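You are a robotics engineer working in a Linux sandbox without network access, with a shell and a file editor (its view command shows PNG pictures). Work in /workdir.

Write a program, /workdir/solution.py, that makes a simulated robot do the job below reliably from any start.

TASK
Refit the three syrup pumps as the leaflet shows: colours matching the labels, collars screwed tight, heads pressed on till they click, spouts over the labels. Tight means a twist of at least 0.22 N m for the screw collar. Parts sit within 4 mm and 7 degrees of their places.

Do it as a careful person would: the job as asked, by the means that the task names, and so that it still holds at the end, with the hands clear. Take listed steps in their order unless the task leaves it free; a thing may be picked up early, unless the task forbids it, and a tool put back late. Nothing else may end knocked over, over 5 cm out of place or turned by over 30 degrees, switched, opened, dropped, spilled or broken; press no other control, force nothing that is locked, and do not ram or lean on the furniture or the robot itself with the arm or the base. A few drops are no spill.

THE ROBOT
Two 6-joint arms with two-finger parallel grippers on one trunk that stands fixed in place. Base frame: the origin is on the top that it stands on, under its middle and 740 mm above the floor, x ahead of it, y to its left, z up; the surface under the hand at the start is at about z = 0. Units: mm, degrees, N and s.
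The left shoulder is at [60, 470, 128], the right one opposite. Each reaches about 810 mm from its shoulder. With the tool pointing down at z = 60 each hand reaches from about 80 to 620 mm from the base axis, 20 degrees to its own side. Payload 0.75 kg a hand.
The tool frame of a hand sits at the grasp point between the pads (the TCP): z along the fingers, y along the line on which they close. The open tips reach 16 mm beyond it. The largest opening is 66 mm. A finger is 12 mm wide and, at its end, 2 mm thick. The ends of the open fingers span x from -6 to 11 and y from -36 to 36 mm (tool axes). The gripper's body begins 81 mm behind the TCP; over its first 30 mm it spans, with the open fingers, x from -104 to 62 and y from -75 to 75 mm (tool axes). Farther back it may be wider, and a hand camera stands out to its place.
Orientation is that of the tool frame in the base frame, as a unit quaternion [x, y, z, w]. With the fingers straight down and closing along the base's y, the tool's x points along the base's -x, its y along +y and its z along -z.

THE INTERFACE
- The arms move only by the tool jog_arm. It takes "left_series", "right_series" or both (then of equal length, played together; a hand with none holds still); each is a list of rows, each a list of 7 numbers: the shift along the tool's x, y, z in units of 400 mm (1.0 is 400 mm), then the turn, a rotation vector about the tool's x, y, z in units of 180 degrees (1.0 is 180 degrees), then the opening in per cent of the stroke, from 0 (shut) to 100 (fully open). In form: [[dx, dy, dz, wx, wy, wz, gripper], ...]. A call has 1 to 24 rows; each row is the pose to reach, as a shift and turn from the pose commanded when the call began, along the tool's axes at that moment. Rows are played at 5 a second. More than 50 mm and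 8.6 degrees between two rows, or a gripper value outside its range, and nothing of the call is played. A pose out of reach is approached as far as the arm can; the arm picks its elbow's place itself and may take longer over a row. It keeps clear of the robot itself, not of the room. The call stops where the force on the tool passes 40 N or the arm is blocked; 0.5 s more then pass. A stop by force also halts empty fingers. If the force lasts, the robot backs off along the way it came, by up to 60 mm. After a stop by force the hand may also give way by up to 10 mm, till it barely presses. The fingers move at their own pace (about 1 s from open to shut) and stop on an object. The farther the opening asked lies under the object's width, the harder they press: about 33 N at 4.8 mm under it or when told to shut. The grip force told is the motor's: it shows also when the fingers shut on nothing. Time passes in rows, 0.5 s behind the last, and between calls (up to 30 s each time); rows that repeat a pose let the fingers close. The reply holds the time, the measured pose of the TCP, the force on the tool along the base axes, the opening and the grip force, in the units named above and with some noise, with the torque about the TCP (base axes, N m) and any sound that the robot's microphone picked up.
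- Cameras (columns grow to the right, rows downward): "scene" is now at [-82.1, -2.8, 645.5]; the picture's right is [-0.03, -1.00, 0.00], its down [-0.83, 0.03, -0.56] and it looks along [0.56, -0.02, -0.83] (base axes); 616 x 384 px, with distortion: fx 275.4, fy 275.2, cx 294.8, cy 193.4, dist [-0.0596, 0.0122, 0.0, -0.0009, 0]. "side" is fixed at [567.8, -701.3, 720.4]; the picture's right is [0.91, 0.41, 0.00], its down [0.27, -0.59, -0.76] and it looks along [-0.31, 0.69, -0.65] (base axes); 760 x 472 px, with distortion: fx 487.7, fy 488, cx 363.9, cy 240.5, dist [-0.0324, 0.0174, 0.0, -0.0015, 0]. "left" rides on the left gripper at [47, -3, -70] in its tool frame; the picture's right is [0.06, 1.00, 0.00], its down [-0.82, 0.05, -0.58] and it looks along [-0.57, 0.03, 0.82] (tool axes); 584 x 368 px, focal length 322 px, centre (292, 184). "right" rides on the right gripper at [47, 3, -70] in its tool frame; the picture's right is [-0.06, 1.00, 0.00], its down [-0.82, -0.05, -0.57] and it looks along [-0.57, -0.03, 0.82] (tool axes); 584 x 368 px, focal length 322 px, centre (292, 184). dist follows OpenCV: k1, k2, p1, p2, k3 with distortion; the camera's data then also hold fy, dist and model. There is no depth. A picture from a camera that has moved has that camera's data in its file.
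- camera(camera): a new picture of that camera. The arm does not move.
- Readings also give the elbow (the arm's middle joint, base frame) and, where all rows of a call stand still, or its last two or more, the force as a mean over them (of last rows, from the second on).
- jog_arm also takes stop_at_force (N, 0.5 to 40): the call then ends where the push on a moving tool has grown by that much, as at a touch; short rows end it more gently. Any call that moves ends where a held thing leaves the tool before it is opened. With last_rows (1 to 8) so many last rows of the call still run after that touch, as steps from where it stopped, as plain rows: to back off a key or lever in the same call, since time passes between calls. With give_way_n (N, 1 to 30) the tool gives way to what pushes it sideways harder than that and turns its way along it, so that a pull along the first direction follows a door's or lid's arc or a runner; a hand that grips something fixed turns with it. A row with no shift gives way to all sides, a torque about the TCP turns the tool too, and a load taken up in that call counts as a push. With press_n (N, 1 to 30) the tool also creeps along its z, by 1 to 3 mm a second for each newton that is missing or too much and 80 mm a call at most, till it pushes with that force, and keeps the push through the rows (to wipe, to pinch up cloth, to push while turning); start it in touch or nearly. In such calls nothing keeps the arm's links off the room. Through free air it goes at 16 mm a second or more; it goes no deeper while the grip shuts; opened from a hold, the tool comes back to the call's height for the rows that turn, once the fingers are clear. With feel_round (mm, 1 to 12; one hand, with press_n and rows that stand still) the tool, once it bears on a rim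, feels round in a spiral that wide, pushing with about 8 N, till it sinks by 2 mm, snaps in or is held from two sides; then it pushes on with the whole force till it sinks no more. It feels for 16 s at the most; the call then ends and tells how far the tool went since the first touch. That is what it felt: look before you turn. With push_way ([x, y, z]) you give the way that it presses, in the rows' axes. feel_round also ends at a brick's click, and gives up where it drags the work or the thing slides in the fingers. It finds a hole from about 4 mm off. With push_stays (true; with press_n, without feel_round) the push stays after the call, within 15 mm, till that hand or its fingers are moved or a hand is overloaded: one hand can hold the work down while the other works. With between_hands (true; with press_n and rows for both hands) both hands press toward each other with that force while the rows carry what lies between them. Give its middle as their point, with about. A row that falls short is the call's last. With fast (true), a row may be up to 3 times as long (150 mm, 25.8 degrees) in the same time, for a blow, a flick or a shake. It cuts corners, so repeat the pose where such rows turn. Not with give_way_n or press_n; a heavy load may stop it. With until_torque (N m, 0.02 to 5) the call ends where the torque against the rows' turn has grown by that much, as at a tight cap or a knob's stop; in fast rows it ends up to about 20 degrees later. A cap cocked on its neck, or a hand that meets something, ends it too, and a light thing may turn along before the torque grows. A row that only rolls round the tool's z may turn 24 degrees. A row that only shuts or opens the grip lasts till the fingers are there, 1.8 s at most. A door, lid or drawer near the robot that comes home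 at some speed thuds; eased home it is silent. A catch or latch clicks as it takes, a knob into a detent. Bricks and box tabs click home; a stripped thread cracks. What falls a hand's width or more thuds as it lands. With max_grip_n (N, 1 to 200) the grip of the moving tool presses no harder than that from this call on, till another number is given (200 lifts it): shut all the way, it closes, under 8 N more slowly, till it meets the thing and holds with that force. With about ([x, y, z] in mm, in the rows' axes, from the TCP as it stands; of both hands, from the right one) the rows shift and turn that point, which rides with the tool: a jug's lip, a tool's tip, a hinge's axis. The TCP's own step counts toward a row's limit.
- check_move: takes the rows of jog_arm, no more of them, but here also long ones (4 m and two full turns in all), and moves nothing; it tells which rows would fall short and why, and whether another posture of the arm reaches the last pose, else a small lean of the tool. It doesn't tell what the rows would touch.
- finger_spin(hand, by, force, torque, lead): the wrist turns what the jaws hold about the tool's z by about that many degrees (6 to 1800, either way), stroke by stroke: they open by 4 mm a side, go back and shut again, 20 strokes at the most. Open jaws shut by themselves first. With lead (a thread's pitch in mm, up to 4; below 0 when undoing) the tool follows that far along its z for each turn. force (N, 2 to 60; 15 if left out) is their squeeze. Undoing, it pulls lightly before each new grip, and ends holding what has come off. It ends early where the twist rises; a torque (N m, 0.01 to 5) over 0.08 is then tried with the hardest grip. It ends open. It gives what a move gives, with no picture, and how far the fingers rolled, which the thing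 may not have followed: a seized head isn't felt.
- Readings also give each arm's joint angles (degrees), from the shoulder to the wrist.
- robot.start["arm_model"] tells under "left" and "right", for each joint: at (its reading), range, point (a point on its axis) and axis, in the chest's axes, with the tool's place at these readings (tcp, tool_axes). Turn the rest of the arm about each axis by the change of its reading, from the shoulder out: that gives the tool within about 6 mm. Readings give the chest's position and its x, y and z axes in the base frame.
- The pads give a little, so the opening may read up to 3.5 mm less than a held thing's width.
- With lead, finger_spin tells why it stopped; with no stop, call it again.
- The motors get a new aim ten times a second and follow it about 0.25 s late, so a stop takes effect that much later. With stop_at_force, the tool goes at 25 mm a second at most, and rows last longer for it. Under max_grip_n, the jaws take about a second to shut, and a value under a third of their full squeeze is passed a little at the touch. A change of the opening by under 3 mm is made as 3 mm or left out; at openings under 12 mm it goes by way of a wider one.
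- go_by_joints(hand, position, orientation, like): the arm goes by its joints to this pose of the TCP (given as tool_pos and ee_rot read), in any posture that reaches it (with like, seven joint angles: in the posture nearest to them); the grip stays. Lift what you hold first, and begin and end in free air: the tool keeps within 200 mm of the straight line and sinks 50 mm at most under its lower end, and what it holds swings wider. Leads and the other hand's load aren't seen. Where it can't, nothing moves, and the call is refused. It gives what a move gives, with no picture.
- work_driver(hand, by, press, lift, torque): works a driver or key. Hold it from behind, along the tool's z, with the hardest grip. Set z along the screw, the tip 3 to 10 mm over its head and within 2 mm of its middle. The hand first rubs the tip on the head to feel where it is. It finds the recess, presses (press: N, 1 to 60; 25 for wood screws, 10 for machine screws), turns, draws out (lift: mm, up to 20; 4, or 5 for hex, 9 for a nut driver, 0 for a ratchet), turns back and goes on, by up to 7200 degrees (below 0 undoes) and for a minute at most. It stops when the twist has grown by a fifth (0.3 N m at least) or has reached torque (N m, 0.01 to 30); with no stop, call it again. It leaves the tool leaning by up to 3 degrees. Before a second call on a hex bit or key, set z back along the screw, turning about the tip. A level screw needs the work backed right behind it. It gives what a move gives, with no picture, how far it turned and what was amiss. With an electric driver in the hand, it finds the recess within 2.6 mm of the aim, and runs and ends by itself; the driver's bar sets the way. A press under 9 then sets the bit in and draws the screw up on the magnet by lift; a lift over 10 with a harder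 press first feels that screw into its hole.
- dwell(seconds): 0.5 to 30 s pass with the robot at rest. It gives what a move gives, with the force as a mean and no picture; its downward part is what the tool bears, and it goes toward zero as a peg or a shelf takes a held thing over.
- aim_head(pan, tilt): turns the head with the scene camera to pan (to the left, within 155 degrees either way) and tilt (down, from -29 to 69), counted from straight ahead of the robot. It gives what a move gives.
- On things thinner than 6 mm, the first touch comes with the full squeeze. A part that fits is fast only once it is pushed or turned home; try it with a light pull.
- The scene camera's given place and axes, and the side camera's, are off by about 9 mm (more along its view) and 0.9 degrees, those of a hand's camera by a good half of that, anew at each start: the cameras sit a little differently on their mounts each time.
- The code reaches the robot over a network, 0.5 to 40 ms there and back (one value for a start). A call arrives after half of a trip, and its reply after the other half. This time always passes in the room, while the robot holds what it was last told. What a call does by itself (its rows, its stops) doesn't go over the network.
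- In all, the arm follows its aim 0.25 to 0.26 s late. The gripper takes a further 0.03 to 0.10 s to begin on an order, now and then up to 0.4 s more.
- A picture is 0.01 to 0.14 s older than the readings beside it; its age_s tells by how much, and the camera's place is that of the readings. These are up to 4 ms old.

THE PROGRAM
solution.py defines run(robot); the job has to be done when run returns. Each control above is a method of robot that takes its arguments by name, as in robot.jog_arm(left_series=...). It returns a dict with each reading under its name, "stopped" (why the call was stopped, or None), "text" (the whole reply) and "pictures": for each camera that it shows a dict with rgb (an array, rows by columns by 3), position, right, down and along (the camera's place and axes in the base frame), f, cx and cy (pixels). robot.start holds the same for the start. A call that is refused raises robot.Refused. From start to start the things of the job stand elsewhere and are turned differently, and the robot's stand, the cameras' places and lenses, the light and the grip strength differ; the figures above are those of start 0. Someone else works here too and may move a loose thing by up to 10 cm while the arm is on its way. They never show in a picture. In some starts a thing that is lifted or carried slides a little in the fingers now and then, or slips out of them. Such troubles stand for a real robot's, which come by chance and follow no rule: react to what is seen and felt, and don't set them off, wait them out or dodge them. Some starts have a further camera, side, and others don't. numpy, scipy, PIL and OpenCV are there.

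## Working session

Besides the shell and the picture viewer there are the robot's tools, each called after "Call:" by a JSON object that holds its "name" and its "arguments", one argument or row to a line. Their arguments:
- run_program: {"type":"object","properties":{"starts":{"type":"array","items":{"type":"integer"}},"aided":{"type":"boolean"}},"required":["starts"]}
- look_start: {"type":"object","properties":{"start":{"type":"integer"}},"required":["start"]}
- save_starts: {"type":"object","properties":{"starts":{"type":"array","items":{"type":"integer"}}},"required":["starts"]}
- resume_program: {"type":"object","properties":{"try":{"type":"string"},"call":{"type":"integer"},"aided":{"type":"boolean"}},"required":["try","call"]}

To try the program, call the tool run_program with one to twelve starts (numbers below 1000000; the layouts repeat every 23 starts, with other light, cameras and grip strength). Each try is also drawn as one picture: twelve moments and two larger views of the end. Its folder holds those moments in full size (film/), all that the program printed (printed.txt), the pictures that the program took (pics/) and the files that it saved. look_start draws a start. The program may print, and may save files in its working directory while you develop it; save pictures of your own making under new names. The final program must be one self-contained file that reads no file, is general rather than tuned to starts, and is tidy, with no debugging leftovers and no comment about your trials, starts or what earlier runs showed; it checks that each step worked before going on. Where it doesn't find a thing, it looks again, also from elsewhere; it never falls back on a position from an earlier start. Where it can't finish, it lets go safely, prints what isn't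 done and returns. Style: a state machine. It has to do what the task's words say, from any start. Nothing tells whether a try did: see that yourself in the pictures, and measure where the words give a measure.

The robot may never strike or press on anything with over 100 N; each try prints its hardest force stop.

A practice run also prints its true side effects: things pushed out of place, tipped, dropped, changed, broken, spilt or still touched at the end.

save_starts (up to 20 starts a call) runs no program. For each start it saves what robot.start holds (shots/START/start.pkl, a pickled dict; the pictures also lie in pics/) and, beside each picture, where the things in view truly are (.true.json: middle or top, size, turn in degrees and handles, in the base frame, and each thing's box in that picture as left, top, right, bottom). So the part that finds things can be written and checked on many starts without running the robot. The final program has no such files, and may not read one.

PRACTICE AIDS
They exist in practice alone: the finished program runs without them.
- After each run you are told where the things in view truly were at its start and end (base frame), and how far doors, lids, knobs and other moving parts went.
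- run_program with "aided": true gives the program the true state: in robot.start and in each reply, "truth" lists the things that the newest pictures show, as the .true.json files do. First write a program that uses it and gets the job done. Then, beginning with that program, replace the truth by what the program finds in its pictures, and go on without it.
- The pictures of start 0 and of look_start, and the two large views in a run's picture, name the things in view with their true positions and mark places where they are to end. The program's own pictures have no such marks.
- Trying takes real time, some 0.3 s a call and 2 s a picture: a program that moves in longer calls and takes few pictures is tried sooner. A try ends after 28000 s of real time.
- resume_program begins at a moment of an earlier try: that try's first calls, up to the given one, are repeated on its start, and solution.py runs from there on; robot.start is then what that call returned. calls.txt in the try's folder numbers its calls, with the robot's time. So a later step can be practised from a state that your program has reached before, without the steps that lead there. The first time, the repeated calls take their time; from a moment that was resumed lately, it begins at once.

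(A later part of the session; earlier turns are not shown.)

```bash
cd /workdir && cat src/50_machine.py
```

```text
# ---------------------------------------------------------------- the job

JOBS = [(kind[colour] if isinstance(kind, dict) else kind, colour)
        for kind in (BARREL, SPRING, PLUNGERS, COLLAR, HEADS) for colour in COLOURS]
SETBACKS = 10       # as many are put up with for one part
NUDGES = 1.6 * np.array([(0, 0), (0, 0), (-1, 0), (1, 0), (0, 1), (0, -1), (-2, 0), (2, 0)])
TIGHT = 0.36        # as read: the twist that is asked for, the wrist's friction, and a margin
THREAD_PITCH = 3.0
WRIST_RANGE = 163.0


class Refit:
    """The state machine. Each state does and checks one thing, and returns the next state."""

    def __init__(self, robot):
        self.troubles = (Setback, robot.Refused, ValueError, cv2.error)
        self.cell = Cell(robot)
        self.stock = Stock(self.cell)
        self.jobs = list(JOBS)
        self.ready = False
        self.arm = self.cell.arms[0]
        self.thing = self.grasp = self.taking = self.spot = self.spin = self.seen = None
        self.begin_job()

    def begin_job(self):
        self.setbacks = self.refusals = self.misses = self.turns = 0
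        self.aside = np.zeros(3)
        self.on_pump = self.fast = False
        self.stock.mirages = []
        for arm in self.cell.arms:
            arm.shunned = []

    def run(self, state):
        while state:
            try:
                enter(self, state)
                state = state()
            except self.troubles as setback:
                print(f"{state.__name__}: {setback}")
                self.setbacks += 1
                state = self.recover if self.setbacks < SETBACKS else self.give_up

    @property
    def kind(self):
        return self.jobs[0][0]

    @property
    def colour(self):
        return self.jobs[0][1]

    @property
    def guide(self):
        """What the job's part goes into or onto."""
        return {BARREL: NECK, HEADS[self.colour]: PLUNGERS[self.colour]}.get(self.kind, BARREL)

    def berth(self):
        kind = self.kind
        pose = Pose(self.aside) * self.cell.seat(self.colour, kind.release)
        return Berth(pose, kind.entry - kind.release, (self.colour,))

    # States

    def prepare(self):
        self.cell.find_station()
        for arm in self.cell.arms:
            self.arm = arm
            self.cell.calibrate(arm)
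        self.cell.anchor()
        self.ready = True
        return self.choose

    def choose(self):
        """Pick a part and a grasp for the next job."""
        if not self.jobs:
            return self.finish
        if not self.stock.of(self.kind):
            return self.search
        cost, self.grasp, self.spot, self.thing = plan(self.cell, self.stock.next_of(self.kind), self.berth())
        if cost == np.inf:
            self.stock.drop(self.thing)
            raise Setback(f"no grasp for the {self.kind.name}")
        self.arm = self.grasp.arm
        note("plan", self.kind.name, self.colour, self.thing.pose.at, cost, self.arm.side, self.grasp.grip.frame.at,
             self.grasp.tool.axes[:, 2], self.spot and self.spot.pose.at)
        return self.approach

    def search(self):
        """Look until a part of the job's kind is found, whether it stands or has fallen."""
        stock, kind = self.stock, self.kind
        around = stock.fallen.get(kind, self.thing.pose.at if self.thing else self.cell.station.at)
        for view in stock.views(kind, around):
            stock.take_in(view)
            if stock.of(kind) or view.arm and any(stock.inspect(kind, place) for place in stock.hints(view, kind)[:2]):
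                return self.choose
        self.setbacks += SETBACKS // 2
        raise Setback(f"no {kind.name} is to be seen")

    def approach(self):
        """Go near the part, see where exactly it is, and bring the open fingers round it."""
        arm, thing, stock = self.arm, self.thing, self.stock
        arm.opening = self.grasp.opening
        self.cell.go(arm, backed(thing.pose * self.grasp.tool, APPROACH))
        view = arm.look()
        if thing.holder and stock.track_holder(view, thing.holder) < 0.25:
            stock.empty(thing.holder)
            raise Setback(f"the {thing.holder.name} has been moved")
        pose = thing.sighted(view)
        if not pose:
            stock.drop(thing)
            stock.mirages.append(thing.middle())
            raise Setback(f"the {self.kind.name} isn't where it was")
        turn, thing.pose = norm(thing.pose.twist_to(pose)[3:]), pose
        stock.add(thing)
        if turn > rad(25) or pick_cost(self.cell, self.grasp, thing) == np.inf:
            raise Setback(f"the {self.kind.name} needs another grasp")
        self.close_in(self.grasp, thing, view)
        return self.pick

    def pick(self):
        """Grip the part and lift it clear."""
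        arm, thing = self.arm, self.thing
        self.stock.drop(thing)
        self.take_hold(self.grasp, thing)
        tool = arm.pose()
        if thing.holder is STAND and self.setbacks < 4:
            gripped, tool = tool, Pose(tool.at + (thing.pose.at - self.stock.holders[STAND].at) * [1, 1, 0] / 20, tool.axes)
            for height in (6, 45):
                arm.glide(raised(tool, height), 6)
            view = arm.look()
            view.hide(view.tool(arm.load))
            if self.stock.track_holder(view, STAND, 6) < 0.5:
                arm.probe(gripped, 10)
                arm.let_go()
                self.stock.add(thing)
                raise Setback("the stand has come up with the barrel")
        arm.glide(raised(tool, thing.lift), 8)
        self.need_hold()
        return self.onward()

    def present(self):
        """Hold the part out to the other hand."""
        arm = self.arm
        _, self.taking, pose = plan_meeting(self.cell, self.grasp, placings(self.cell, self.kind, self.berth()))
        if not pose:
            self.refusals += 2
            raise Setback(f"the {self.kind.name} can't be handed over in this grasp")
        note("meeting", pose.at, self.taking.tool.axes[:, 2], hands_gap(self.grasp, self.taking))
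        self.cell.go(arm, pose * self.grasp.tool)
        self.need_hold()
        self.see_held(arm.look())
        if hands_gap(self.grasp, self.taking) < 1:
            raise Setback(f"the {self.kind.name} has slid in the fingers")
        return self.take_over

    def take_over(self):
        """Grip the part with the other hand, and let go with the first."""
        giver, taker = self.arm, self.taking.arm
        thing = Thing(self.kind, giver.pose() * giver.held, astray=True)
        taker.opening = self.taking.opening
        self.cell.go(taker, backed(thing.pose * self.taking.tool, APPROACH), alone=False)
        view = self.look(taker)
        thing.pose = thing.sighted(view, view.pose.axes.T[:2]) or thing.pose
        try:
            self.close_in(self.taking, thing, view)
            self.take_hold(self.taking, thing)
            self.arm, self.grasp = taker, self.taking
        finally:
            idle = self.cell.other(self.arm)
            idle.let_go()
            idle.glide(backed(idle.pose(), APPROACH), 6)
        return self.carry

    def set_down(self):
        """Put the part down on the table, to be picked up afresh."""
        arm, spot = self.arm, self.spot
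        pose = spun(spot.pose, self.easiest_spin(spot))
        self.cell.go(arm, raised(pose * self.grasp.tool, 35))
        self.need_hold()
        self.see_held(arm.look())
        arm.land(raised(pose * self.grasp.tool, 25))
        arm.probe(raised(pose * self.grasp.tool, -2), 10)
        arm.let_go()
        arm.glide(backed(arm.pose(), APPROACH))
        if spot.astray:
            self.stock.fallen[self.kind] = pose.at
            self.stock.inspect(self.kind, pose(self.kind.shape.middle) * [1, 1, 0])
        else:
            self.stock.add(Thing(self.kind, pose))
        return self.choose

    def carry(self):
        """Bring the part beside its pump, and see from there how it is held and how the station stands."""
        arm = self.arm
        self.spin = self.easiest_spin(self.berth())
        self.cell.go(arm, self.lookout())
        self.need_hold()
        view = arm.look()
        if not self.see_held(view) and self.misses:
            self.refusals += 2
            raise Setback(f"the {self.kind.name} has been pushed askew in the fingers")
        self.need_station(view)
        self.see_mouth(view)
        return self.insert

    def insert(self):
        """Lower the part into its berth; where it catches, lift it, to look again and try a little aside."""
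        arm, lead_in, tool = self.arm, self.berth().lead_in, self.letting_go()
        tool.at += unit(tool.axes[:, :2].T * [1, 1, 0]).T @ NUDGES[self.misses % len(NUDGES)]
        self.cell.go(arm, raised(tool, lead_in + HOVER))
        arm.land(raised(tool, lead_in + HOVER / 2), arm.held.at)
        self.need_hold()
        note("mouth", (arm.pose() * arm.held).at - self.berth().pose.at - lead_in * UP, self.aside)
        if self.press_on(tool) if self.kind.shape.spout else self.lower(tool, lead_in):
            return self.release
        self.misses += 1
        arm.glide(raised(tool, lead_in + HOVER), 6)
        if self.misses % len(NUDGES):
            return self.carry
        self.refusals += 1
        raise Setback(f"the {self.kind.name} doesn't go in")

    def release(self):
        arm, self.on_pump = self.arm, True
        arm.let_go()
        arm.glide(backed(arm.pose(), APPROACH))
        return self.check

    def check(self):
        """Look at the pump: is the part on it, and how does it sit?"""
        kind, arm, views = self.kind, self.arm, []
        top = self.cell.seat(self.colour, kind.seat)(kind.shape.skin[-8:])
        self.seen = arm.outlook().showing(arm.pose().inverse()(top)).mean() > 0.7 and self.on_the_pump(arm.look())
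        for distance in (130, 160, 130):
            view = not self.seen and self.cell.look_at(top, distance, 35, views, (-10, -5) if kind is SPRING else (0, 20))
            if view:
                self.arm, self.seen = view.arm, self.on_the_pump(view)
                views.append(view)
        if not self.seen:
            self.stock.fallen.setdefault(kind, top[0])
            self.on_pump = self.fast = False
            raise Setback(f"the {kind.name} isn't on the {self.colour} pump")
        seat = self.cell.seat(self.colour, kind.seat)
        note("sits", seat.twist_to(self.seen) * [1, 1, 1, 57.3, 57.3, 57.3])
        if kind is COLLAR and not self.fast:
            return self.screw
        if kind is COLLAR and self.seen.at[2] > seat.at[2] + 5.5:
            self.fast = False
            raise Setback("the collar has got tight before it is down")
        if kind.shape.spout and (not self.fast or norm(self.seen.at - seat.at) > 3.5 or self.seen.axes[2, 2] < np.cos(rad(7))):
            return self.press_top
        if kind.shape.spout and abs(seat.twist_to(self.seen)[5]) > rad(4):
            return self.turn_spout
        self.cell.fitted[self.colour].append(kind)
        self.cell.set_station(self.cell.station)
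        self.jobs.pop(0)
        self.begin_job()
        return self.choose

    def screw(self):
        """Run the collar down, stroke by stroke, and tighten it."""
        cell, opening = self.cell, 58.0
        _, arm = best_of(cell.arms, lambda arm: summed(
            cell.unease(arm, self.on_axis(arm, height, roll), opening, (self.colour,))
            for height in (120, 200) for roll in range(-150, 151, 60)))
        if not arm:
            raise Setback("neither arm stands upright over the collar")
        self.arm, arm.opening = arm, opening
        cell.go(arm, self.on_axis(arm, 200, -WRIST_RANGE))
        self.need_station(arm.look())
        turned_by = 0.0
        while turned_by < 2600:
            arm.glide(self.on_axis(arm, 124, -WRIST_RANGE)) if turned_by == 0 else None
            arm.land(self.on_axis(arm, 120, -WRIST_RANGE), PAD * UP, 1.2)
            if not arm.close_on(COLLAR.other_grips[0].width):
                raise Setback("the fingers don't hold the collar")
            note("stroke", turned_by, arm.gap, arm.pose()(PAD * UP) - cell.seat(self.colour, 0).at, arm.force)
            start = arm.rolled()
            while arm.rolled() < WRIST_RANGE - 12 and not self.fast:
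                before, by = arm.rolled(), min(WRIST_RANGE - arm.rolled(), 170)
                arm.roll(by, by / 360 * THREAD_PITCH, until_torque=0.12)
                note("turned", arm.rolled(), arm.force, arm.twist, arm.stopped)
                self.fast = bool(arm.stopped) and self.tighten()
                if arm.rolled() < before + 3:
                    break
            turned_by += max(arm.rolled() - start, 100)
            arm.grip(opening if self.fast else 52)
            if self.fast:
                arm.glide(raised(arm.pose(), 80))
                return self.check
            arm.roll(-WRIST_RANGE - arm.rolled(), step=23)
        raise Setback("the collar doesn't get tight")

    def turn_spout(self):
        """Grip the head on its pump, and turn its spout toward the label."""
        seat = self.cell.seat(self.colour, self.kind.seat)
        off = bearing(seat.axes.T @ self.seen.axes[:, 0])
        thing = Thing(self.kind, Pose(self.seen.at, seat.axes @ rot_z(off)))
        berth = Berth(spun(thing.pose, -np.clip(off, -rad(45), rad(45))), 0, (self.colour,))
        _, grasp = plan_move(self.cell, thing, placings(self.cell, self.kind, berth))
        self.turns += 1
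        if not grasp or self.turns > SETBACKS:
            raise Setback("the spout can't be turned over the label")
        self.arm = arm = grasp.arm
        arm.opening = grasp.opening
        self.cell.go(arm, backed(thing.pose * grasp.tool, APPROACH))
        arm.land(thing.pose * grasp.tool)
        if not arm.close_on(grasp.grip.width):
            raise Setback("the fingers don't hold the head")
        arm.glide(berth.pose * thing.pose.inverse() * arm.pose(), 2)
        arm.let_go()
        arm.glide(backed(arm.pose(), APPROACH))
        return self.check

    def press_top(self):
        """Press the head on with the shut fingertips."""
        tip, top = PAD + 5 * UP, self.seen(self.kind.shape.height * UP)
        _, choice = best_of([(arm, Pose(top - axes @ tip, axes)) for arm in self.cell.arms
                             for axes in (tool_down(yaw) for yaw in TURNS)], lambda choice: summed(
            self.cell.unease(choice[0], raised(choice[1], height), 0, (self.colour,)) for height in (0, APPROACH)))
        if not choice:
            raise Setback("neither arm stands upright over the head")
        self.arm, tool = choice
        arm = self.arm
        arm.opening = 0.0
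        self.cell.go(arm, raised(tool, 25))
        arm.land(raised(tool, 6), tip)
        arm.probe(raised(tool, -5), 6)
        clicked = any(arm.press(tip, force) for force in (18, 25, 32))
        self.fast |= clicked
        arm.opening = self.kind.grip.width + SPREAD
        arm.glide(raised(tool, 30))
        if not clicked:
            raise Setback("the head doesn't click")
        return self.check

    def recover(self):
        """Get clear, and go on from what is true now."""
        arm = self.arm
        arm.grip(arm.opening)
        if arm.held and arm.holds():
            self.cell.withdraw(arm)
            if self.refusals >= 2:
                self.spot, self.refusals = self.way_out(), 0
            return self.onward()
        if arm.held:
            self.stock.fallen[self.kind] = arm.pose().at
            self.on_pump = norm((arm.pose().at - self.cell.seat(self.colour, 0).at)[:2]) < 60
        arm.let_go()
        self.cell.withdraw(arm)
        return self.check if self.on_pump else self.choose if self.ready else self.prepare

    def give_up(self):
        """Set down what is in the hand, and stop."""
        arm = self.arm
        try:
            if arm.held and arm.holds():
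                self.cell.withdraw(arm)
                self.spot = self.way_out()
                self.set_down()
        except self.troubles as setback:
            print(f"give_up: {setback}")
        return self.finish

    def finish(self):
        for arm in (self.arm, self.cell.other(self.arm)):
            try:
                arm.let_go()
                self.cell.withdraw(arm)
                self.cell.park(arm)
            except self.troubles as setback:
                print(f"finish: {setback}")
        print("Not done: " + ", ".join(f"{kind.name} ({colour} pump)" for kind, colour in self.jobs)
              if self.jobs else "All three pumps are refitted.")

    # What the states share

    def onward(self):
        """The state that goes on with a held part."""
        return self.set_down if self.spot else self.carry if self.grasp.grip is self.kind.grip else self.present

    def way_out(self):
        """A spot on which the held part can be set down."""
        _, spot = open_spot(self.cell, self.grasp, Thing(self.kind, self.arm.pose() * self.arm.held, astray=True))
        if not spot:
            raise Setback(f"there is no room to set the {self.kind.name} down")
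        return spot

    def easiest_spin(self, berth):
        """How far to spin the held part in a berth for the arm to reach there most easily."""
        _, spin = best_of([0.0] if self.kind.shape.spout or berth.astray else TURNS, lambda spin: place_cost(
            self.cell, self.grasp, berth, spun(berth.pose, spin) * self.grasp.tool))
        if spin is None:
            self.refusals += 2
            raise Setback(f"the {self.kind.name} can't be brought to its place in this grasp")
        return spin

    def look(self, arm):
        """A hand's view, past the other hand's fingers."""
        view, other = arm.look(), self.cell.other(arm)
        hide_fingers(view, other.pose(), other.gap)
        return view

    def close_in(self, grasp, thing, view):
        """Look at a part once more from nearer by, and bring the open fingers round it."""
        arm = grasp.arm
        arm.glide(backed(thing.pose * grasp.tool, 15))
        nearer = self.look(arm)
        fit = thing.fit([nearer], thing.pose)
        note("second", fit.quality, thing.pose.twist_to(fit.pose) * [1, 1, 1, 57.3, 57.3, 57.3])
        if fit.quality < 0.7 * thing.least_fit:
            raise Setback(f"the {self.kind.name} has moved")
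        thing.pose = thing.fit([view, nearer], fit.pose, (3, 2)).pose
        arm.land(backed(thing.pose * grasp.tool, 6 * thing.astray), tolerance=1.6)
        if thing.astray:
            arm.probe(thing.pose * grasp.tool, 8)

    def take_hold(self, grasp, thing):
        """Shut the fingers on a part, which centres it between them."""
        arm = grasp.arm
        if not arm.close_on(grasp.grip.width):
            raise Setback(f"the fingers haven't caught the {self.kind.name}")
        note("gripped", arm.gap, arm.force)
        self.refusals = self.misses = 0
        held = arm.pose().inverse() * thing.pose
        self.hold(grasp, Pose([0, -held(grasp.grip.frame.at)[1], 0]) * held)

    def hold(self, grasp, pose):
        grasp.arm.hold(self.kind, pose)
        grasp.tool = pose.inverse()

    def need_hold(self):
        if not self.arm.holds():
            raise Setback(f"the {self.kind.name} isn't between the fingers")

    def need_station(self, view):
        if not self.cell.track_station(view):
            self.cell.find_station()
            raise Setback("the station has been moved")

    def letting_go(self):
        """The tool pose at which the held part is in its berth."""
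        return spun(self.berth().pose, self.spin) * self.grasp.tool

    def lookout(self):
        """A tool pose beside the berth, from which the camera sees the pump's disc and top past the held part."""
        def cost(choice):
            shift, tilt = choice
            tool = Pose(hover.at + shift, hover.axes @ rot_y(rad(tilt)))
            hidden = sum(1 - outlook.showing(tool.inverse()(rim)).mean() for rim in rims)
            return (10 * hidden + norm(shift) / 50 + tilt / 15
                    + 0.3 * self.cell.unease(arm, tool, arm.gap, least=12, loaded=True)), tool

        arm, outlook, guide = self.arm, self.arm.outlook(), self.guide
        hover = raised(self.letting_go(), self.berth().lead_in + HOVER + 5)
        rims = [self.cell.seat(self.colour, height)(circle_edge(0 * UP, radius + 4, 24)[:, 0]) for height, radius in (
            (STATION_TOP, DISC_RADIUS), (guide.seat + guide.shape.height, guide.shape.radii[-1]))]
        side = unit(hover.axes[:, 1] * [1, 1, 0])
        ways = np.array([np.cross(side, UP), side, UP])
        shifts = np.array(list(itertools.product(range(-90, 91, 30), (-60, -40, 40, 60), (0, 25, 50)))) @ ways
        return min([(np.inf, hover), *map(cost, itertools.product(shifts, (0, 15, 30)))], key=first)[1]

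    def lower(self, tool, lead_in):
        """Feel the way past the entry, and then on to the berth; tells whether the part got there."""
        arm, snug = self.arm, self.kind is not COLLAR
        for height, slack in [(lead_in - 7, 4.2)] * int(snug and lead_in > 10) + [(-2, np.clip(0.6 * lead_in, 8, 16))]:
            arm.probe(raised(tool, height), 10)
            self.need_hold()
            off = (arm.pose() * arm.held).at - self.berth().pose.at
            note("in", height, off, arm.force, arm.stopped and "STOP")
            if off[2] > height + slack or snug and norm(off[:2]) > 4.5:
                return False
        return True

    def press_on(self, tool):
        """Set the head on its plunger and press, as long as it stays there; tells whether it clicked."""
        arm = self.arm
        arm.probe(raised(tool, -4), 10)
        for force in (15, 20):
            self.need_hold()
            off = (arm.pose() * arm.held).at - (tool * arm.held).at
            note("in", off, arm.force, arm.stopped and "STOP")
            if norm(off[:2]) > 2.7 or off[2] < -12:
                break
            self.fast = arm.press(PAD, force)
            note("pressed", force, self.fast, (arm.pose() * arm.held).at - self.berth().pose.at, arm.gap)
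            if self.fast:
                arm.press(PAD, 10)
                break
        return self.fast

    def see_held(self, view):
        """Correct the held part's pose, should it have slid in the fingers, and hide it; tells whether it was made out."""
        arm = self.arm
        score, pose = in_hand(view, self.kind, self.grasp.grip, view.tool * arm.held)
        twist = (view.tool * arm.held).twist_to(pose)
        note("held", score, twist[:3] @ view.tool.axes, deg(twist[3:] @ view.tool.axes))
        if score > 0.3:
            self.hold(self.grasp, view.tool.inverse() * pose)
        view.hide(view.tool(arm.load))
        return score > 0.3

    def see_mouth(self, view):
        """Find how far aside of its place the guide stands."""
        guide = self.guide
        seat = self.cell.seat(self.colour, guide.seat)
        shifts = grid(3, 0.5, square_to(seat(guide.shape.height * UP) - view.pose.at))
        score, pose = scan(view, guide.seated, [seat], shifts, by_grain, 0.015 * norm(shifts, axis=1) ** 2)
        fit = Fit([view], guide.seated, pose, freedom((1, 1, 0.5), 0), (3, 2, 2))
        note("guide", score, fit.count, fit.quality, fit.pose.at - seat.at)
        if score > 0.4 and fit.count > 35:
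            self.aside = (fit.pose.at - seat.at) * [1, 1, 0]

    def on_the_pump(self, view):
        """The pose of the job's part on its pump, or None if the view doesn't show it there."""
        self.cell.track_station(view)
        kind, seat = self.kind, self.cell.seat(self.colour, self.kind.seat)
        if kind.shape.spout:
            return head_on_plunger(view, kind, seat)
        shifts = np.array(list(itertools.product((-1, 0, 1), (-1, 0, 1), np.arange(-3, 20, 0.7))))
        mouth, barrel = scan(view, BARREL_TOP, [self.cell.seat(self.colour, BARREL.seat)], shifts[shifts[:, 2] < 6], by_grain)
        slant = deg(np.arccos(unit(view.pose.at - barrel(BARREL.shape.height * UP))[2]))
        note("mouth seen", mouth, slant)
        if kind is BARREL:
            return barrel if slant > 15 and mouth > 0.5 else None
        if kind is SPRING:
            note("coils", coil_in_barrel(view, barrel))
            return seat if slant < 27 and coil_in_barrel(view, barrel) > 0.48 else None
        score, pose = scan(view, kind.seated, [seat], shifts, by_grain)
        note("on pump", score)
        return pose if score > (max(mouth, 0.25) if kind is COLLAR else 0.42) else None

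    def on_axis(self, arm, height, roll):
        """The tool upright on the pump's axis, with its pads at a height and its wrist rolled by some degrees."""
        tool = Pose(self.cell.seat(self.colour, height + PAD[2]).at, tool_down(0))
        q = arm.kin.inverse(arm.calibration.base.inverse() * tool)
        return tool if q is None else spun(tool, rad(roll) - (q - arm.calibration.offsets)[5] * arm.kin.signs[5])

    def tighten(self):
        """Creep on from a rise of the twist; tells whether it has come to be tight."""
        arm, firm = self.arm, 0
        for step in range(16):
            if arm.rolled() > WRIST_RANGE + 6:
                break
            arm.roll(0.2 if firm else 0.8 if arm.twist > 0.2 else 1.5)
            note("creep", arm.rolled(), arm.twist)
            firm = firm + 1 if arm.twist > TIGHT else 0
            if firm == 2:
                return True
            if step >= 4 and arm.twist < 0.12:
                break
        return False


def run(robot):
    refit = Refit(robot)
    refit.run(refit.prepare)
```

Call:
{"name": "run_program", "arguments": {
  "starts": [60,64,65,69,70,71,72,73,74,75,76,77],
  "aided": true
}}

```text
start 60: the program ran to its end; ended at 903 s after 541 calls; force stops 0; side effects: none; picture: runs/028_start60/film.png
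truly, at the start (base frame, mm): pump barrel middle [446.0, 292.0, 66.0], turned -86.0 degrees; pump spring middle [119.0, 259.0, 33.0], turned -83.0 degrees; orange plunger middle [67.0, 192.0, 31.0], turned -83.0 degrees; pump barrel middle [450.0, 232.0, 66.0], turned -86.0 degrees; pump spring middle [126.0, 200.0, 33.0], turned -83.0 degrees; green plunger middle [75.0, 132.0, 31.0], turned -83.0 degrees; pump barrel middle [455.0, 172.0, 66.0], turned -86.0 degrees; pump spring middle [134.0, 140.0, 33.0], turned -83.0 degrees; pink plunger middle [59.0, 251.0, 31.0], turned -83.0 degrees; screw collar middle [182.0, -200.0, 18.0], turned 117.0 degrees; orange pump head middle [400.0, -295.0, 12.0], turned -143.0 degrees; screw collar middle [78.0, -261.0, 18.0], turned 113.0 degrees; green pump head middle [326.0, -216.0, 12.0], turned -96.0 degrees; screw collar middle [197.0, -346.0, 18.0], turned 90.0 degrees; pink pump head middle [302.0, -348.0, 12.0], turned -86.0 degrees; syrup station middle [235.0, 0.0, 59.0], turned -90.0 degrees
truly, at the end (base frame, mm): pump barrel middle [233.0, 92.0, 84.0], turned -143.0 degrees; pump spring middle [235.0, -88.0, 108.0], turned 4.0 degrees; orange plunger middle [234.0, 92.0, 154.0], turned -59.0 degrees; pump barrel middle [235.0, -88.0, 84.0], turned -120.0 degrees; pump spring middle [233.0, 92.0, 108.0], turned -65.0 degrees; green plunger middle [235.0, 1.0, 154.0], turned -65.0 degrees; pump barrel middle [235.0, 2.0, 84.0], turned -143.0 degrees; pump spring middle [235.0, 2.0, 108.0], turned -118.0 degrees; pink plunger middle [235.0, -89.0, 154.0], turned 29.0 degrees; screw collar middle [234.0, 91.0, 124.0], turned 79.0 degrees; orange pump head middle [215.0, 92.0, 180.0], turned -90.0 degrees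; screw collar middle [235.0, -89.0, 124.0], turned 126.0 degrees; green pump head middle [217.0, 1.0, 181.0], turned -89.0 degrees; screw collar middle [234.0, 1.0, 124.0], turned -18.0 degrees; pink pump head middle [216.0, -89.0, 180.0], turned -90.0 degrees; drying stand middle [449.0, 234.0, 50.0], turned -85.0 degrees
All three pumps are refitted.
calls 541 real 809 cpu 46

start 64: the program ran to its end; ended at 987 s after 557 calls; force stops 0; side effects: none; picture: runs/028_start64/film.png
truly, at the start (base frame, mm): pump barrel middle [467.0, 272.0, 66.0], turned -95.0 degrees; pump spring middle [329.0, 316.0, 33.0], turned -116.0 degrees; orange plunger middle [248.0, 289.0, 31.0], turned -116.0 degrees; pump barrel middle [461.0, 212.0, 66.0], turned -95.0 degrees; pump spring middle [302.0, 262.0, 33.0], turned -116.0 degrees; green plunger middle [221.0, 235.0, 31.0], turned -116.0 degrees; pump barrel middle [456.0, 153.0, 66.0], turned -95.0 degrees; pump spring middle [275.0, 208.0, 33.0], turned -116.0 degrees; pink plunger middle [275.0, 342.0, 31.0], turned -116.0 degrees; screw collar middle [121.0, -201.0, 18.0], turned 79.0 degrees; orange pump head middle [334.0, -398.0, 12.0], turned -107.0 degrees; screw collar middle [118.0, -314.0, 18.0], turned 111.0 degrees; green pump head middle [400.0, -102.0, 12.0], turned -85.0 degrees; screw collar middle [219.0, -384.0, 18.0], turned 115.0 degrees; pink pump head middle [309.0, -297.0, 12.0], turned -44.0 degrees; drying stand middle [461.0, 212.0, 50.0], turned -95.0 degrees
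truly, at the end (base frame, mm): pump barrel middle [235.0, 91.0, 84.0], turned -82.0 degrees; pump spring middle [235.0, 0.0, 108.0], turned -140.0 degrees; orange plunger middle [235.0, 91.0, 154.0], turned -142.0 degrees; pump barrel middle [234.0, -90.0, 84.0], turned -129.0 degrees; pump spring middle [236.0, 91.0, 108.0], turned -143.0 degrees; green plunger middle [235.0, 0.0, 154.0], turned -131.0 degrees; pump barrel middle [235.0, 0.0, 84.0], turned -151.0 degrees; pump spring middle [235.0, -89.0, 108.0], turned -136.0 degrees; pink plunger middle [234.0, -90.0, 154.0], turned -151.0 degrees; screw collar middle [235.0, 90.0, 124.0], turned 88.0 degrees; orange pump head middle [217.0, 91.0, 180.0], turned -90.0 degrees; screw collar middle [235.0, -90.0, 124.0], turned -20.0 degrees; green pump head middle [217.0, 1.0, 181.0], turned -91.0 degrees; screw collar middle [235.0, 0.0, 124.0], turned 117.0 degrees; pink pump head middle [216.0, -90.0, 180.0], turned -91.0 degrees; peg board middle [273.0, 277.0, 13.0], turned -117.0 degrees
carry: the left hand lost its load
carry: the collar has been pushed askew in the fingers
All three pumps are refitted.
calls 557 real 862 cpu 89

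start 65: the program ran to its end; ended at 909 s after 503 calls; force stops 0; side effects: none; picture: runs/028_start65/film.png
truly, at the start (base frame, mm): pump barrel middle [449.0, 297.0, 66.0], turned -126.0 degrees; pump spring middle [246.0, 358.0, 33.0], turned -82.0 degrees; orange plunger middle [194.0, 290.0, 31.0], turned -82.0 degrees; pump barrel middle [414.0, 249.0, 66.0], turned -126.0 degrees; pump spring middle [254.0, 298.0, 33.0], turned -82.0 degrees; green plunger middle [202.0, 231.0, 31.0], turned -82.0 degrees; pump barrel middle [378.0, 201.0, 66.0], turned -126.0 degrees; pump spring middle [262.0, 239.0, 33.0], turned -82.0 degrees; pink plunger middle [186.0, 350.0, 31.0], turned -82.0 degrees; screw collar middle [223.0, -216.0, 18.0], turned 105.0 degrees; orange pump head middle [425.0, -274.0, 12.0], turned -142.0 degrees; screw collar middle [117.0, -230.0, 18.0], turned 69.0 degrees; green pump head middle [413.0, -174.0, 12.0], turned -74.0 degrees; screw collar middle [115.0, -312.0, 18.0], turned 52.0 degrees; pink pump head middle [307.0, -325.0, 12.0], turned -37.0 degrees; drying stand middle [414.0, 249.0, 50.0], turned -126.0 degrees
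truly, at the end (base frame, mm): pump barrel middle [235.0, 0.0, 84.0], turned 174.0 degrees; pump spring middle [235.0, 90.0, 108.0], turned -109.0 degrees; orange plunger middle [235.0, 89.0, 154.0], turned -90.0 degrees; pump barrel middle [236.0, -90.0, 84.0], turned -175.0 degrees; pump spring middle [235.0, 1.0, 108.0], turned -110.0 degrees; green plunger middle [235.0, 0.0, 154.0], turned -101.0 degrees; pump barrel middle [235.0, 89.0, 84.0], turned -155.0 degrees; pump spring middle [236.0, -89.0, 108.0], turned -114.0 degrees; pink plunger middle [235.0, -89.0, 154.0], turned 120.0 degrees; screw collar middle [235.0, -90.0, 124.0], turned 111.0 degrees; orange pump head middle [217.0, 90.0, 180.0], turned -90.0 degrees; screw collar middle [235.0, 90.0, 124.0], turned 66.0 degrees; green pump head middle [217.0, 0.0, 180.0], turned -91.0 degrees; screw collar middle [235.0, 0.0, 124.0], turned -76.0 degrees; pink pump head middle [217.0, -89.0, 180.0], turned -90.0 degrees; peg board middle [222.0, 296.0, 13.0], turned -83.0 degrees
approach: the collar isn't where it was
pick: the right hand lost its load
All three pumps are refitted.
calls 503 real 807 cpu 83

start 69: the program ran to its end; ended at 848 s after 512 calls; force stops 0; side effects: none; picture: runs/028_start69/film.png
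truly, at the start (base frame, mm): pump barrel middle [393.0, 357.0, 66.0], turned -59.0 degrees; pump spring middle [133.0, 227.0, 33.0], turned -97.0 degrees; orange plunger middle [66.0, 175.0, 31.0], turned -97.0 degrees; pump barrel middle [423.0, 305.0, 66.0], turned -59.0 degrees; pump spring middle [126.0, 168.0, 33.0], turned -97.0 degrees; green plunger middle [59.0, 115.0, 31.0], turned -97.0 degrees; pump barrel middle [454.0, 253.0, 66.0], turned -59.0 degrees; pump spring middle [119.0, 108.0, 33.0], turned -97.0 degrees; pink plunger middle [73.0, 234.0, 31.0], turned -97.0 degrees; screw collar middle [218.0, -183.0, 18.0], turned 90.0 degrees; orange pump head middle [386.0, -273.0, 12.0], turned -115.0 degrees; screw collar middle [187.0, -302.0, 18.0], turned 107.0 degrees; green pump head middle [351.0, -123.0, 12.0], turned -85.0 degrees; screw collar middle [199.0, -422.0, 18.0], turned 125.0 degrees; pink pump head middle [287.0, -328.0, 12.0], turned -61.0 degrees; syrup station middle [235.0, 0.0, 59.0], turned -90.0 degrees
truly, at the end (base frame, mm): pump barrel middle [235.0, 90.0, 84.0], turned -95.0 degrees; pump spring middle [236.0, 90.0, 108.0], turned -108.0 degrees; orange plunger middle [235.0, 90.0, 154.0], turned -73.0 degrees; pump barrel middle [235.0, -90.0, 84.0], turned -100.0 degrees; pump spring middle [236.0, -90.0, 108.0], turned -126.0 degrees; green plunger middle [236.0, 0.0, 154.0], turned -72.0 degrees; pump barrel middle [235.0, 0.0, 84.0], turned -58.0 degrees; pump spring middle [234.0, 0.0, 108.0], turned -72.0 degrees; pink plunger middle [236.0, -90.0, 154.0], turned -112.0 degrees; screw collar middle [235.0, 90.0, 124.0], turned 80.0 degrees; orange pump head middle [217.0, 90.0, 180.0], turned -90.0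 degrees; screw collar middle [235.0, 0.0, 124.0], turned -19.0 degrees; green pump head middle [218.0, 0.0, 181.0], turned -90.0 degrees; screw collar middle [235.0, -90.0, 124.0], turned -53.0 degrees; pink pump head middle [217.0, -90.0, 180.0], turned -91.0 degrees; drying stand middle [419.0, 308.0, 50.0], turned -59.0 degrees
check: the collar has got tight before it is down
All three pumps are refitted.
calls 512 real 760 cpu 44

start 70: the program ran to its end; ended at 845 s after 500 calls; force stops 0; side effects: none; picture: runs/028_start70/film.png
truly, at the start (base frame, mm): pump barrel middle [408.0, 223.0, 66.0], turned -71.0 degrees; pump spring middle [289.0, 372.0, 33.0], turned -91.0 degrees; orange plunger middle [228.0, 313.0, 31.0], turned -91.0 degrees; pump barrel middle [428.0, 166.0, 66.0], turned -71.0 degrees; pump spring middle [288.0, 312.0, 33.0], turned -91.0 degrees; green plunger middle [227.0, 253.0, 31.0], turned -91.0 degrees; pump barrel middle [447.0, 109.0, 66.0], turned -71.0 degrees; pump spring middle [287.0, 252.0, 33.0], turned -91.0 degrees; pink plunger middle [229.0, 373.0, 31.0], turned -91.0 degrees; screw collar middle [199.0, -225.0, 18.0], turned 81.0 degrees; orange pump head middle [417.0, -317.0, 12.0], turned -91.0 degrees; screw collar middle [80.0, -196.0, 18.0], turned 122.0 degrees; green pump head middle [356.0, -83.0, 12.0], turned -72.0 degrees; screw collar middle [90.0, -320.0, 18.0], turned 103.0 degrees; pink pump head middle [336.0, -252.0, 12.0], turned -44.0 degrees; drying stand middle [428.0, 166.0, 50.0], turned -71.0 degrees
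truly, at the end (base frame, mm): pump barrel middle [235.0, 90.0, 84.0], turned -100.0 degrees; pump spring middle [235.0, 1.0, 108.0], turned -135.0 degrees; orange plunger middle [235.0, 90.0, 154.0], turned -115.0 degrees; pump barrel middle [235.0, -90.0, 84.0], turned -114.0 degrees; pump spring middle [236.0, 90.0, 108.0], turned -118.0 degrees; green plunger middle [235.0, 0.0, 154.0], turned -111.0 degrees; pump barrel middle [235.0, 0.0, 84.0], turned -122.0 degrees; pump spring middle [235.0, -91.0, 108.0], turned -108.0 degrees; pink plunger middle [235.0, -90.0, 154.0], turned -106.0 degrees; screw collar middle [235.0, 0.0, 124.0], turned 83.0 degrees; orange pump head middle [217.0, 90.0, 180.0], turned -90.0 degrees; screw collar middle [235.0, 90.0, 124.0], turned 144.0 degrees; green pump head middle [216.0, 0.0, 181.0], turned -90.0 degrees; screw collar middle [235.0, -90.0, 124.0], turned -143.0 degrees; pink pump head middle [217.0, -89.0, 181.0], turned -91.0 degrees; peg board middle [253.0, 314.0, 13.0], turned -90.0 degrees
All three pumps are refitted.
calls 500 real 783 cpu 59

start 71: the program ran to its end; ended at 976 s after 541 calls; force stops 0; side effects: none; picture: runs/028_start71/film.png
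truly, at the start (base frame, mm): pump barrel middle [363.0, 240.0, 66.0], turned -59.0 degrees; pump spring middle [234.0, 360.0, 33.0], turned -82.0 degrees; orange plunger middle [183.0, 292.0, 31.0], turned -82.0 degrees; pump barrel middle [394.0, 189.0, 66.0], turned -59.0 degrees; pump spring middle [243.0, 301.0, 33.0], turned -82.0 degrees; green plunger middle [192.0, 233.0, 31.0], turned -82.0 degrees; pump barrel middle [425.0, 137.0, 66.0], turned -59.0 degrees; pump spring middle [251.0, 241.0, 33.0], turned -82.0 degrees; pink plunger middle [175.0, 352.0, 31.0], turned -82.0 degrees; screw collar middle [128.0, -205.0, 18.0], turned 78.0 degrees; orange pump head middle [355.0, -367.0, 12.0], turned -94.0 degrees; screw collar middle [206.0, -203.0, 18.0], turned 89.0 degrees; green pump head middle [301.0, -221.0, 12.0], turned -52.0 degrees; screw collar middle [100.0, -339.0, 18.0], turned 125.0 degrees; pink pump head middle [396.0, -253.0, 12.0], turned -98.0 degrees; drying stand middle [394.0, 189.0, 50.0], turned -59.0 degrees
truly, at the end (base frame, mm): pump barrel middle [235.0, 90.0, 84.0], turned -88.0 degrees; pump spring middle [234.0, 0.0, 108.0], turned -117.0 degrees; orange plunger middle [235.0, 90.0, 154.0], turned -100.0 degrees; pump barrel middle [235.0, -90.0, 84.0], turned -93.0 degrees; pump spring middle [235.0, 90.0, 108.0], turned -94.0 degrees; green plunger middle [235.0, 0.0, 154.0], turned -79.0 degrees; pump barrel middle [235.0, 0.0, 84.0], turned -120.0 degrees; pump spring middle [235.0, -90.0, 108.0], turned -109.0 degrees; pink plunger middle [235.0, -90.0, 154.0], turned 8.0 degrees; screw collar middle [235.0, 0.0, 124.0], turned 71.0 degrees; orange pump head middle [217.0, 90.0, 180.0], turned -90.0 degrees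; screw collar middle [235.0, 90.0, 124.0], turned 78.0 degrees; green pump head middle [217.0, 0.0, 180.0], turned -90.0 degrees; screw collar middle [235.0, -90.0, 124.0], turned -115.0 degrees; pink pump head middle [217.0, -90.0, 180.0], turned -90.0 degrees; peg board middle [211.0, 298.0, 13.0], turned -82.0 degrees
insert: the right arm can't reach
carry: the green head can't be brought to its place in this grasp
All three pumps are refitted.
calls 541 real 858 cpu 104

start 72: the program ran to its end; ended at 1009 s after 562 calls; force stops 0; side effects: none; picture: runs/028_start72/film.png
truly, at the start (base frame, mm): pump barrel middle [445.0, 274.0, 66.0], turned -93.0 degrees; pump spring middle [295.0, 334.0, 33.0], turned -97.0 degrees; orange plunger middle [228.0, 282.0, 31.0], turned -97.0 degrees; pump barrel middle [442.0, 214.0, 66.0], turned -93.0 degrees; pump spring middle [287.0, 275.0, 33.0], turned -97.0 degrees; green plunger middle [220.0, 223.0, 31.0], turned -97.0 degrees; pump barrel middle [439.0, 154.0, 66.0], turned -93.0 degrees; pump spring middle [279.0, 215.0, 33.0], turned -97.0 degrees; pink plunger middle [235.0, 342.0, 31.0], turned -97.0 degrees; screw collar middle [93.0, -93.0, 18.0], turned 113.0 degrees; orange pump head middle [303.0, -400.0, 12.0], turned -121.0 degrees; screw collar middle [214.0, -266.0, 18.0], turned 91.0 degrees; green pump head middle [355.0, -230.0, 12.0], turned -84.0 degrees; screw collar middle [178.0, -359.0, 18.0], turned 80.0 degrees; pink pump head middle [289.0, -286.0, 12.0], turned -79.0 degrees; syrup station middle [235.0, 0.0, 59.0], turned -90.0 degrees
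truly, at the end (base frame, mm): pump barrel middle [235.0, 90.0, 84.0], turned -75.0 degrees; pump spring middle [236.0, 1.0, 108.0], turned -146.0 degrees; orange plunger middle [235.0, 90.0, 154.0], turned -113.0 degrees; pump barrel middle [235.0, -89.0, 84.0], turned -145.0 degrees; pump spring middle [236.0, -89.0, 108.0], turned -135.0 degrees; green plunger middle [235.0, 1.0, 154.0], turned -111.0 degrees; pump barrel middle [235.0, 1.0, 84.0], turned -151.0 degrees; pump spring middle [236.0, 91.0, 108.0], turned -88.0 degrees; pink plunger middle [235.0, -89.0, 154.0], turned -122.0 degrees; screw collar middle [234.0, 91.0, 124.0], turned 124.0 degrees; orange pump head middle [217.0, 90.0, 180.0], turned -90.0 degrees; screw collar middle [235.0, 1.0, 124.0], turned 106.0 degrees; green pump head middle [217.0, 1.0, 181.0], turned -90.0 degrees; screw collar middle [235.0, -89.0, 124.0], turned -55.0 degrees; pink pump head middle [217.0, -89.0, 181.0], turned -90.0 degrees; peg board middle [255.0, 280.0, 13.0], turned -97.0 degrees
carry: the right hand lost its load
pick: the right hand lost its load
All three pumps are refitted.
calls 562 real 902 cpu 125

start 73: the program ran to its end; ended at 847 s after 509 calls; force stops 0; side effects: none; picture: runs/028_start73/film.png
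truly, at the start (base frame, mm): pump barrel middle [341.0, 394.0, 66.0], turned -80.0 degrees; pump spring middle [188.0, 318.0, 33.0], turned -87.0 degrees; orange plunger middle [131.0, 255.0, 31.0], turned -87.0 degrees; pump barrel middle [351.0, 335.0, 66.0], turned -80.0 degrees; pump spring middle [191.0, 258.0, 33.0], turned -87.0 degrees; green plunger middle [134.0, 195.0, 31.0], turned -87.0 degrees; pump barrel middle [362.0, 276.0, 66.0], turned -80.0 degrees; pump spring middle [194.0, 199.0, 33.0], turned -87.0 degrees; pink plunger middle [128.0, 315.0, 31.0], turned -87.0 degrees; screw collar middle [140.0, -133.0, 18.0], turned 120.0 degrees; orange pump head middle [324.0, -402.0, 12.0], turned -84.0 degrees; screw collar middle [103.0, -253.0, 18.0], turned 96.0 degrees; green pump head middle [278.0, -221.0, 12.0], turned -82.0 degrees; screw collar middle [189.0, -245.0, 18.0], turned 116.0 degrees; pink pump head middle [213.0, -327.0, 12.0], turned -36.0 degrees; drying stand middle [351.0, 335.0, 50.0], turned -80.0 degrees
truly, at the end (base frame, mm): pump barrel middle [235.0, 0.0, 84.0], turned -141.0 degrees; pump spring middle [235.0, -90.0, 108.0], turned -32.0 degrees; orange plunger middle [236.0, 90.0, 154.0], turned 15.0 degrees; pump barrel middle [235.0, -90.0, 84.0], turned -127.0 degrees; pump spring middle [234.0, 90.0, 108.0], turned -101.0 degrees; green plunger middle [235.0, 0.0, 154.0], turned -82.0 degrees; pump barrel middle [235.0, 90.0, 84.0], turned -103.0 degrees; pump spring middle [235.0, -1.0, 108.0], turned -93.0 degrees; pink plunger middle [234.0, -90.0, 154.0], turned 30.0 degrees; screw collar middle [235.0, 90.0, 124.0], turned 82.0 degrees; orange pump head middle [217.0, 90.0, 180.0], turned -90.0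 degrees; screw collar middle [235.0, -90.0, 124.0], turned -30.0 degrees; green pump head middle [217.0, 0.0, 180.0], turned -90.0 degrees; screw collar middle [235.0, 0.0, 124.0], turned 99.0 degrees; pink pump head middle [216.0, -90.0, 180.0], turned -90.0 degrees; drying stand middle [349.0, 337.0, 50.0], turned -79.0 degrees
pick: the stand has come up with the barrel
pick: the stand has come up with the barrel
All three pumps are refitted.
calls 509 real 736 cpu 47

start 74: the program ran to its end; ended at 872 s after 506 calls; force stops 0; side effects: none; picture: runs/028_start74/film.png
truly, at the start (base frame, mm): pump barrel middle [415.0, 375.0, 66.0], turned -111.0 degrees; pump spring middle [242.0, 349.0, 33.0], turned -100.0 degrees; orange plunger middle [173.0, 300.0, 31.0], turned -100.0 degrees; pump barrel middle [393.0, 319.0, 66.0], turned -111.0 degrees; pump spring middle [232.0, 290.0, 33.0], turned -100.0 degrees; green plunger middle [162.0, 241.0, 31.0], turned -100.0 degrees; pump barrel middle [371.0, 263.0, 66.0], turned -111.0 degrees; pump spring middle [221.0, 231.0, 33.0], turned -100.0 degrees; pink plunger middle [183.0, 359.0, 31.0], turned -100.0 degrees; screw collar middle [116.0, -108.0, 18.0], turned 116.0 degrees; orange pump head middle [254.0, -399.0, 12.0], turned -94.0 degrees; screw collar middle [210.0, -246.0, 18.0], turned 92.0 degrees; green pump head middle [327.0, -204.0, 12.0], turned -95.0 degrees; screw collar middle [82.0, -258.0, 18.0], turned 100.0 degrees; pink pump head middle [243.0, -324.0, 12.0], turned -70.0 degrees; syrup station middle [235.0, 0.0, 59.0], turned -90.0 degrees
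truly, at the end (base frame, mm): pump barrel middle [234.0, 90.0, 84.0], turned -164.0 degrees; pump spring middle [235.0, 90.0, 108.0], turned -139.0 degrees; orange plunger middle [235.0, 90.0, 154.0], turned -7.0 degrees; pump barrel middle [236.0, -90.0, 84.0], turned -161.0 degrees; pump spring middle [234.0, 0.0, 108.0], turned -120.0 degrees; green plunger middle [235.0, 0.0, 154.0], turned -125.0 degrees; pump barrel middle [236.0, 0.0, 84.0], turned -160.0 degrees; pump spring middle [236.0, -90.0, 108.0], turned -120.0 degrees; pink plunger middle [236.0, -90.0, 154.0], turned 98.0 degrees; screw collar middle [235.0, 90.0, 124.0], turned 109.0 degrees; orange pump head middle [216.0, 90.0, 180.0], turned -90.0 degrees; screw collar middle [235.0, 0.0, 124.0], turned 114.0 degrees; green pump head middle [217.0, 0.0, 180.0], turned -90.0 degrees; screw collar middle [236.0, -90.0, 124.0], turned -28.0 degrees; pink pump head middle [217.0, -89.0, 180.0], turned -91.0 degrees; drying stand middle [393.0, 319.0, 50.0], turned -111.0 degrees
All three pumps are refitted.
calls 506 real 770 cpu 57

start 75: the program ran to its end; ended at 940 s after 529 calls; force stops 0; side effects: none; picture: runs/028_start75/film.png
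truly, at the start (base frame, mm): pump barrel middle [404.0, 369.0, 66.0], turned -76.0 degrees; pump spring middle [212.0, 370.0, 33.0], turned -69.0 degrees; orange plunger middle [178.0, 293.0, 31.0], turned -69.0 degrees; pump barrel middle [418.0, 311.0, 66.0], turned -76.0 degrees; pump spring middle [234.0, 314.0, 33.0], turned -69.0 degrees; green plunger middle [200.0, 237.0, 31.0], turned -69.0 degrees; pump barrel middle [433.0, 252.0, 66.0], turned -76.0 degrees; pump spring middle [256.0, 259.0, 33.0], turned -69.0 degrees; pink plunger middle [156.0, 348.0, 31.0], turned -69.0 degrees; screw collar middle [100.0, -222.0, 18.0], turned 103.0 degrees; orange pump head middle [281.0, -408.0, 12.0], turned -144.0 degrees; screw collar middle [219.0, -211.0, 18.0], turned 75.0 degrees; green pump head middle [323.0, -190.0, 12.0], turned -76.0 degrees; screw collar middle [164.0, -342.0, 18.0], turned 62.0 degrees; pink pump head middle [433.0, -211.0, 12.0], turned -92.0 degrees; syrup station middle [235.0, 0.0, 59.0], turned -90.0 degrees
truly, at the end (base frame, mm): pump barrel middle [235.0, 90.0, 84.0], turned -29.0 degrees; pump spring middle [235.0, -90.0, 108.0], turned 3.0 degrees; orange plunger middle [235.0, 90.0, 154.0], turned 83.0 degrees; pump barrel middle [235.0, -91.0, 84.0], turned -119.0 degrees; pump spring middle [236.0, 1.0, 108.0], turned -90.0 degrees; green plunger middle [235.0, 0.0, 154.0], turned -69.0 degrees; pump barrel middle [235.0, 0.0, 84.0], turned -100.0 degrees; pump spring middle [235.0, 91.0, 108.0], turned 4.0 degrees; pink plunger middle [235.0, -91.0, 154.0], turned 40.0 degrees; screw collar middle [235.0, 0.0, 124.0], turned 44.0 degrees; orange pump head middle [217.0, 90.0, 180.0], turned -90.0 degrees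; screw collar middle [235.0, 90.0, 124.0], turned -159.0 degrees; green pump head middle [217.0, 0.0, 181.0], turned -90.0 degrees; screw collar middle [235.0, -90.0, 124.0], turned -68.0 degrees; pink pump head middle [217.0, -91.0, 180.0], turned -90.0 degrees; drying stand middle [416.0, 314.0, 50.0], turned -76.0 degrees
All three pumps are refitted.
calls 529 real 858 cpu 49

start 76: the program ran to its end; ended at 908 s after 528 calls; force stops 0; side effects: none; picture: runs/028_start76/film.png
truly, at the start (base frame, mm): pump barrel middle [442.0, 313.0, 66.0], turned -84.0 degrees; pump spring middle [167.0, 346.0, 33.0], turned -73.0 degrees; orange plunger middle [127.0, 272.0, 31.0], turned -73.0 degrees; pump barrel middle [448.0, 253.0, 66.0], turned -84.0 degrees; pump spring middle [184.0, 289.0, 33.0], turned -73.0 degrees; green plunger middle [144.0, 214.0, 31.0], turned -73.0 degrees; pump barrel middle [454.0, 194.0, 66.0], turned -84.0 degrees; pump spring middle [201.0, 232.0, 33.0], turned -73.0 degrees; pink plunger middle [110.0, 329.0, 31.0], turned -73.0 degrees; screw collar middle [119.0, -117.0, 18.0], turned 100.0 degrees; orange pump head middle [386.0, -331.0, 12.0], turned -149.0 degrees; screw collar middle [191.0, -233.0, 18.0], turned 102.0 degrees; green pump head middle [357.0, -96.0, 12.0], turned -120.0 degrees; screw collar middle [91.0, -315.0, 18.0], turned 62.0 degrees; pink pump head middle [194.0, -338.0, 12.0], turned -72.0 degrees; syrup station middle [235.0, 0.0, 59.0], turned -90.0 degrees
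truly, at the end (base frame, mm): pump barrel middle [235.0, 89.0, 84.0], turned -138.0 degrees; pump spring middle [236.0, -90.0, 108.0], turned 36.0 degrees; orange plunger middle [235.0, 89.0, 154.0], turned 40.0 degrees; pump barrel middle [235.0, -90.0, 84.0], turned -121.0 degrees; pump spring middle [235.0, -1.0, 108.0], turned 7.0 degrees; green plunger middle [234.0, -1.0, 154.0], turned -71.0 degrees; pump barrel middle [234.0, 0.0, 84.0], turned -144.0 degrees; pump spring middle [235.0, 88.0, 108.0], turned -73.0 degrees; pink plunger middle [235.0, -90.0, 154.0], turned 68.0 degrees; screw collar middle [235.0, 90.0, 124.0], turned 68.0 degrees; orange pump head middle [216.0, 88.0, 180.0], turned -88.0 degrees; screw collar middle [235.0, 0.0, 124.0], turned 72.0 degrees; green pump head middle [216.0, -1.0, 180.0], turned -90.0 degrees; screw collar middle [235.0, -90.0, 124.0], turned -107.0 degrees; pink pump head middle [217.0, -90.0, 180.0], turned -90.0 degrees; drying stand middle [447.0, 257.0, 50.0], turned -84.0 degrees
All three pumps are refitted.
calls 528 real 823 cpu 49

start 77: the program ran to its end; ended at 1223 s after 659 calls; force stops 0; side effects: none; picture: runs/028_start77/film.png
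truly, at the start (base frame, mm): pump barrel middle [427.0, 316.0, 66.0], turned -124.0 degrees; pump spring middle [234.0, 376.0, 33.0], turned -80.0 degrees; orange plunger middle [185.0, 307.0, 31.0], turned -80.0 degrees; pump barrel middle [394.0, 266.0, 66.0], turned -124.0 degrees; pump spring middle [244.0, 317.0, 33.0], turned -80.0 degrees; green plunger middle [195.0, 248.0, 31.0], turned -80.0 degrees; pump barrel middle [361.0, 216.0, 66.0], turned -124.0 degrees; pump spring middle [254.0, 258.0, 33.0], turned -80.0 degrees; pink plunger middle [175.0, 366.0, 31.0], turned -80.0 degrees; screw collar middle [212.0, -213.0, 18.0], turned 122.0 degrees; orange pump head middle [350.0, -371.0, 12.0], turned -114.0 degrees; screw collar middle [78.0, -271.0, 18.0], turned 58.0 degrees; green pump head middle [353.0, -152.0, 12.0], turned -67.0 degrees; screw collar middle [181.0, -419.0, 18.0], turned 111.0 degrees; pink pump head middle [378.0, -219.0, 12.0], turned -78.0 degrees; drying stand middle [394.0, 266.0, 50.0], turned -124.0 degrees
truly, at the end (base frame, mm): pump barrel middle [235.0, 0.0, 84.0], turned 29.0 degrees; pump spring middle [235.0, -90.0, 108.0], turned -86.0 degrees; orange plunger middle [235.0, 90.0, 154.0], turned -10.0 degrees; pump barrel middle [235.0, -90.0, 84.0], turned -171.0 degrees; pump spring middle [236.0, 90.0, 108.0], turned -96.0 degrees; green plunger middle [235.0, 0.0, 154.0], turned 115.0 degrees; pump barrel middle [235.0, 90.0, 84.0], turned -156.0 degrees; pump spring middle [235.0, -1.0, 108.0], turned 99.0 degrees; pink plunger middle [235.0, -90.0, 154.0], turned -10.0 degrees; screw collar middle [235.0, -90.0, 124.0], turned 106.0 degrees; orange pump head middle [217.0, 89.0, 181.0], turned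 -89.0 degrees; screw collar middle [235.0, 90.0, 124.0], turned 119.0 degrees; green pump head middle [217.0, 0.0, 180.0], turned -90.0 degrees; screw collar middle [235.0, 0.0, 124.0], turned 119.0 degrees; pink pump head middle [217.0, -90.0, 180.0], turned -90.0 degrees; drying stand middle [392.0, 267.0, 50.0], turned -123.0 degrees
carry: the left hand lost its load
present: the left hand lost its load
present: the left hand lost its load
approach: the collar isn't where it was
approach: the right arm didn't get there: out of reach
check: the collar has got tight before it is down
approach: the green head needs another grasp
All three pumps are refitted.
calls 659 real 1020 cpu 107
```

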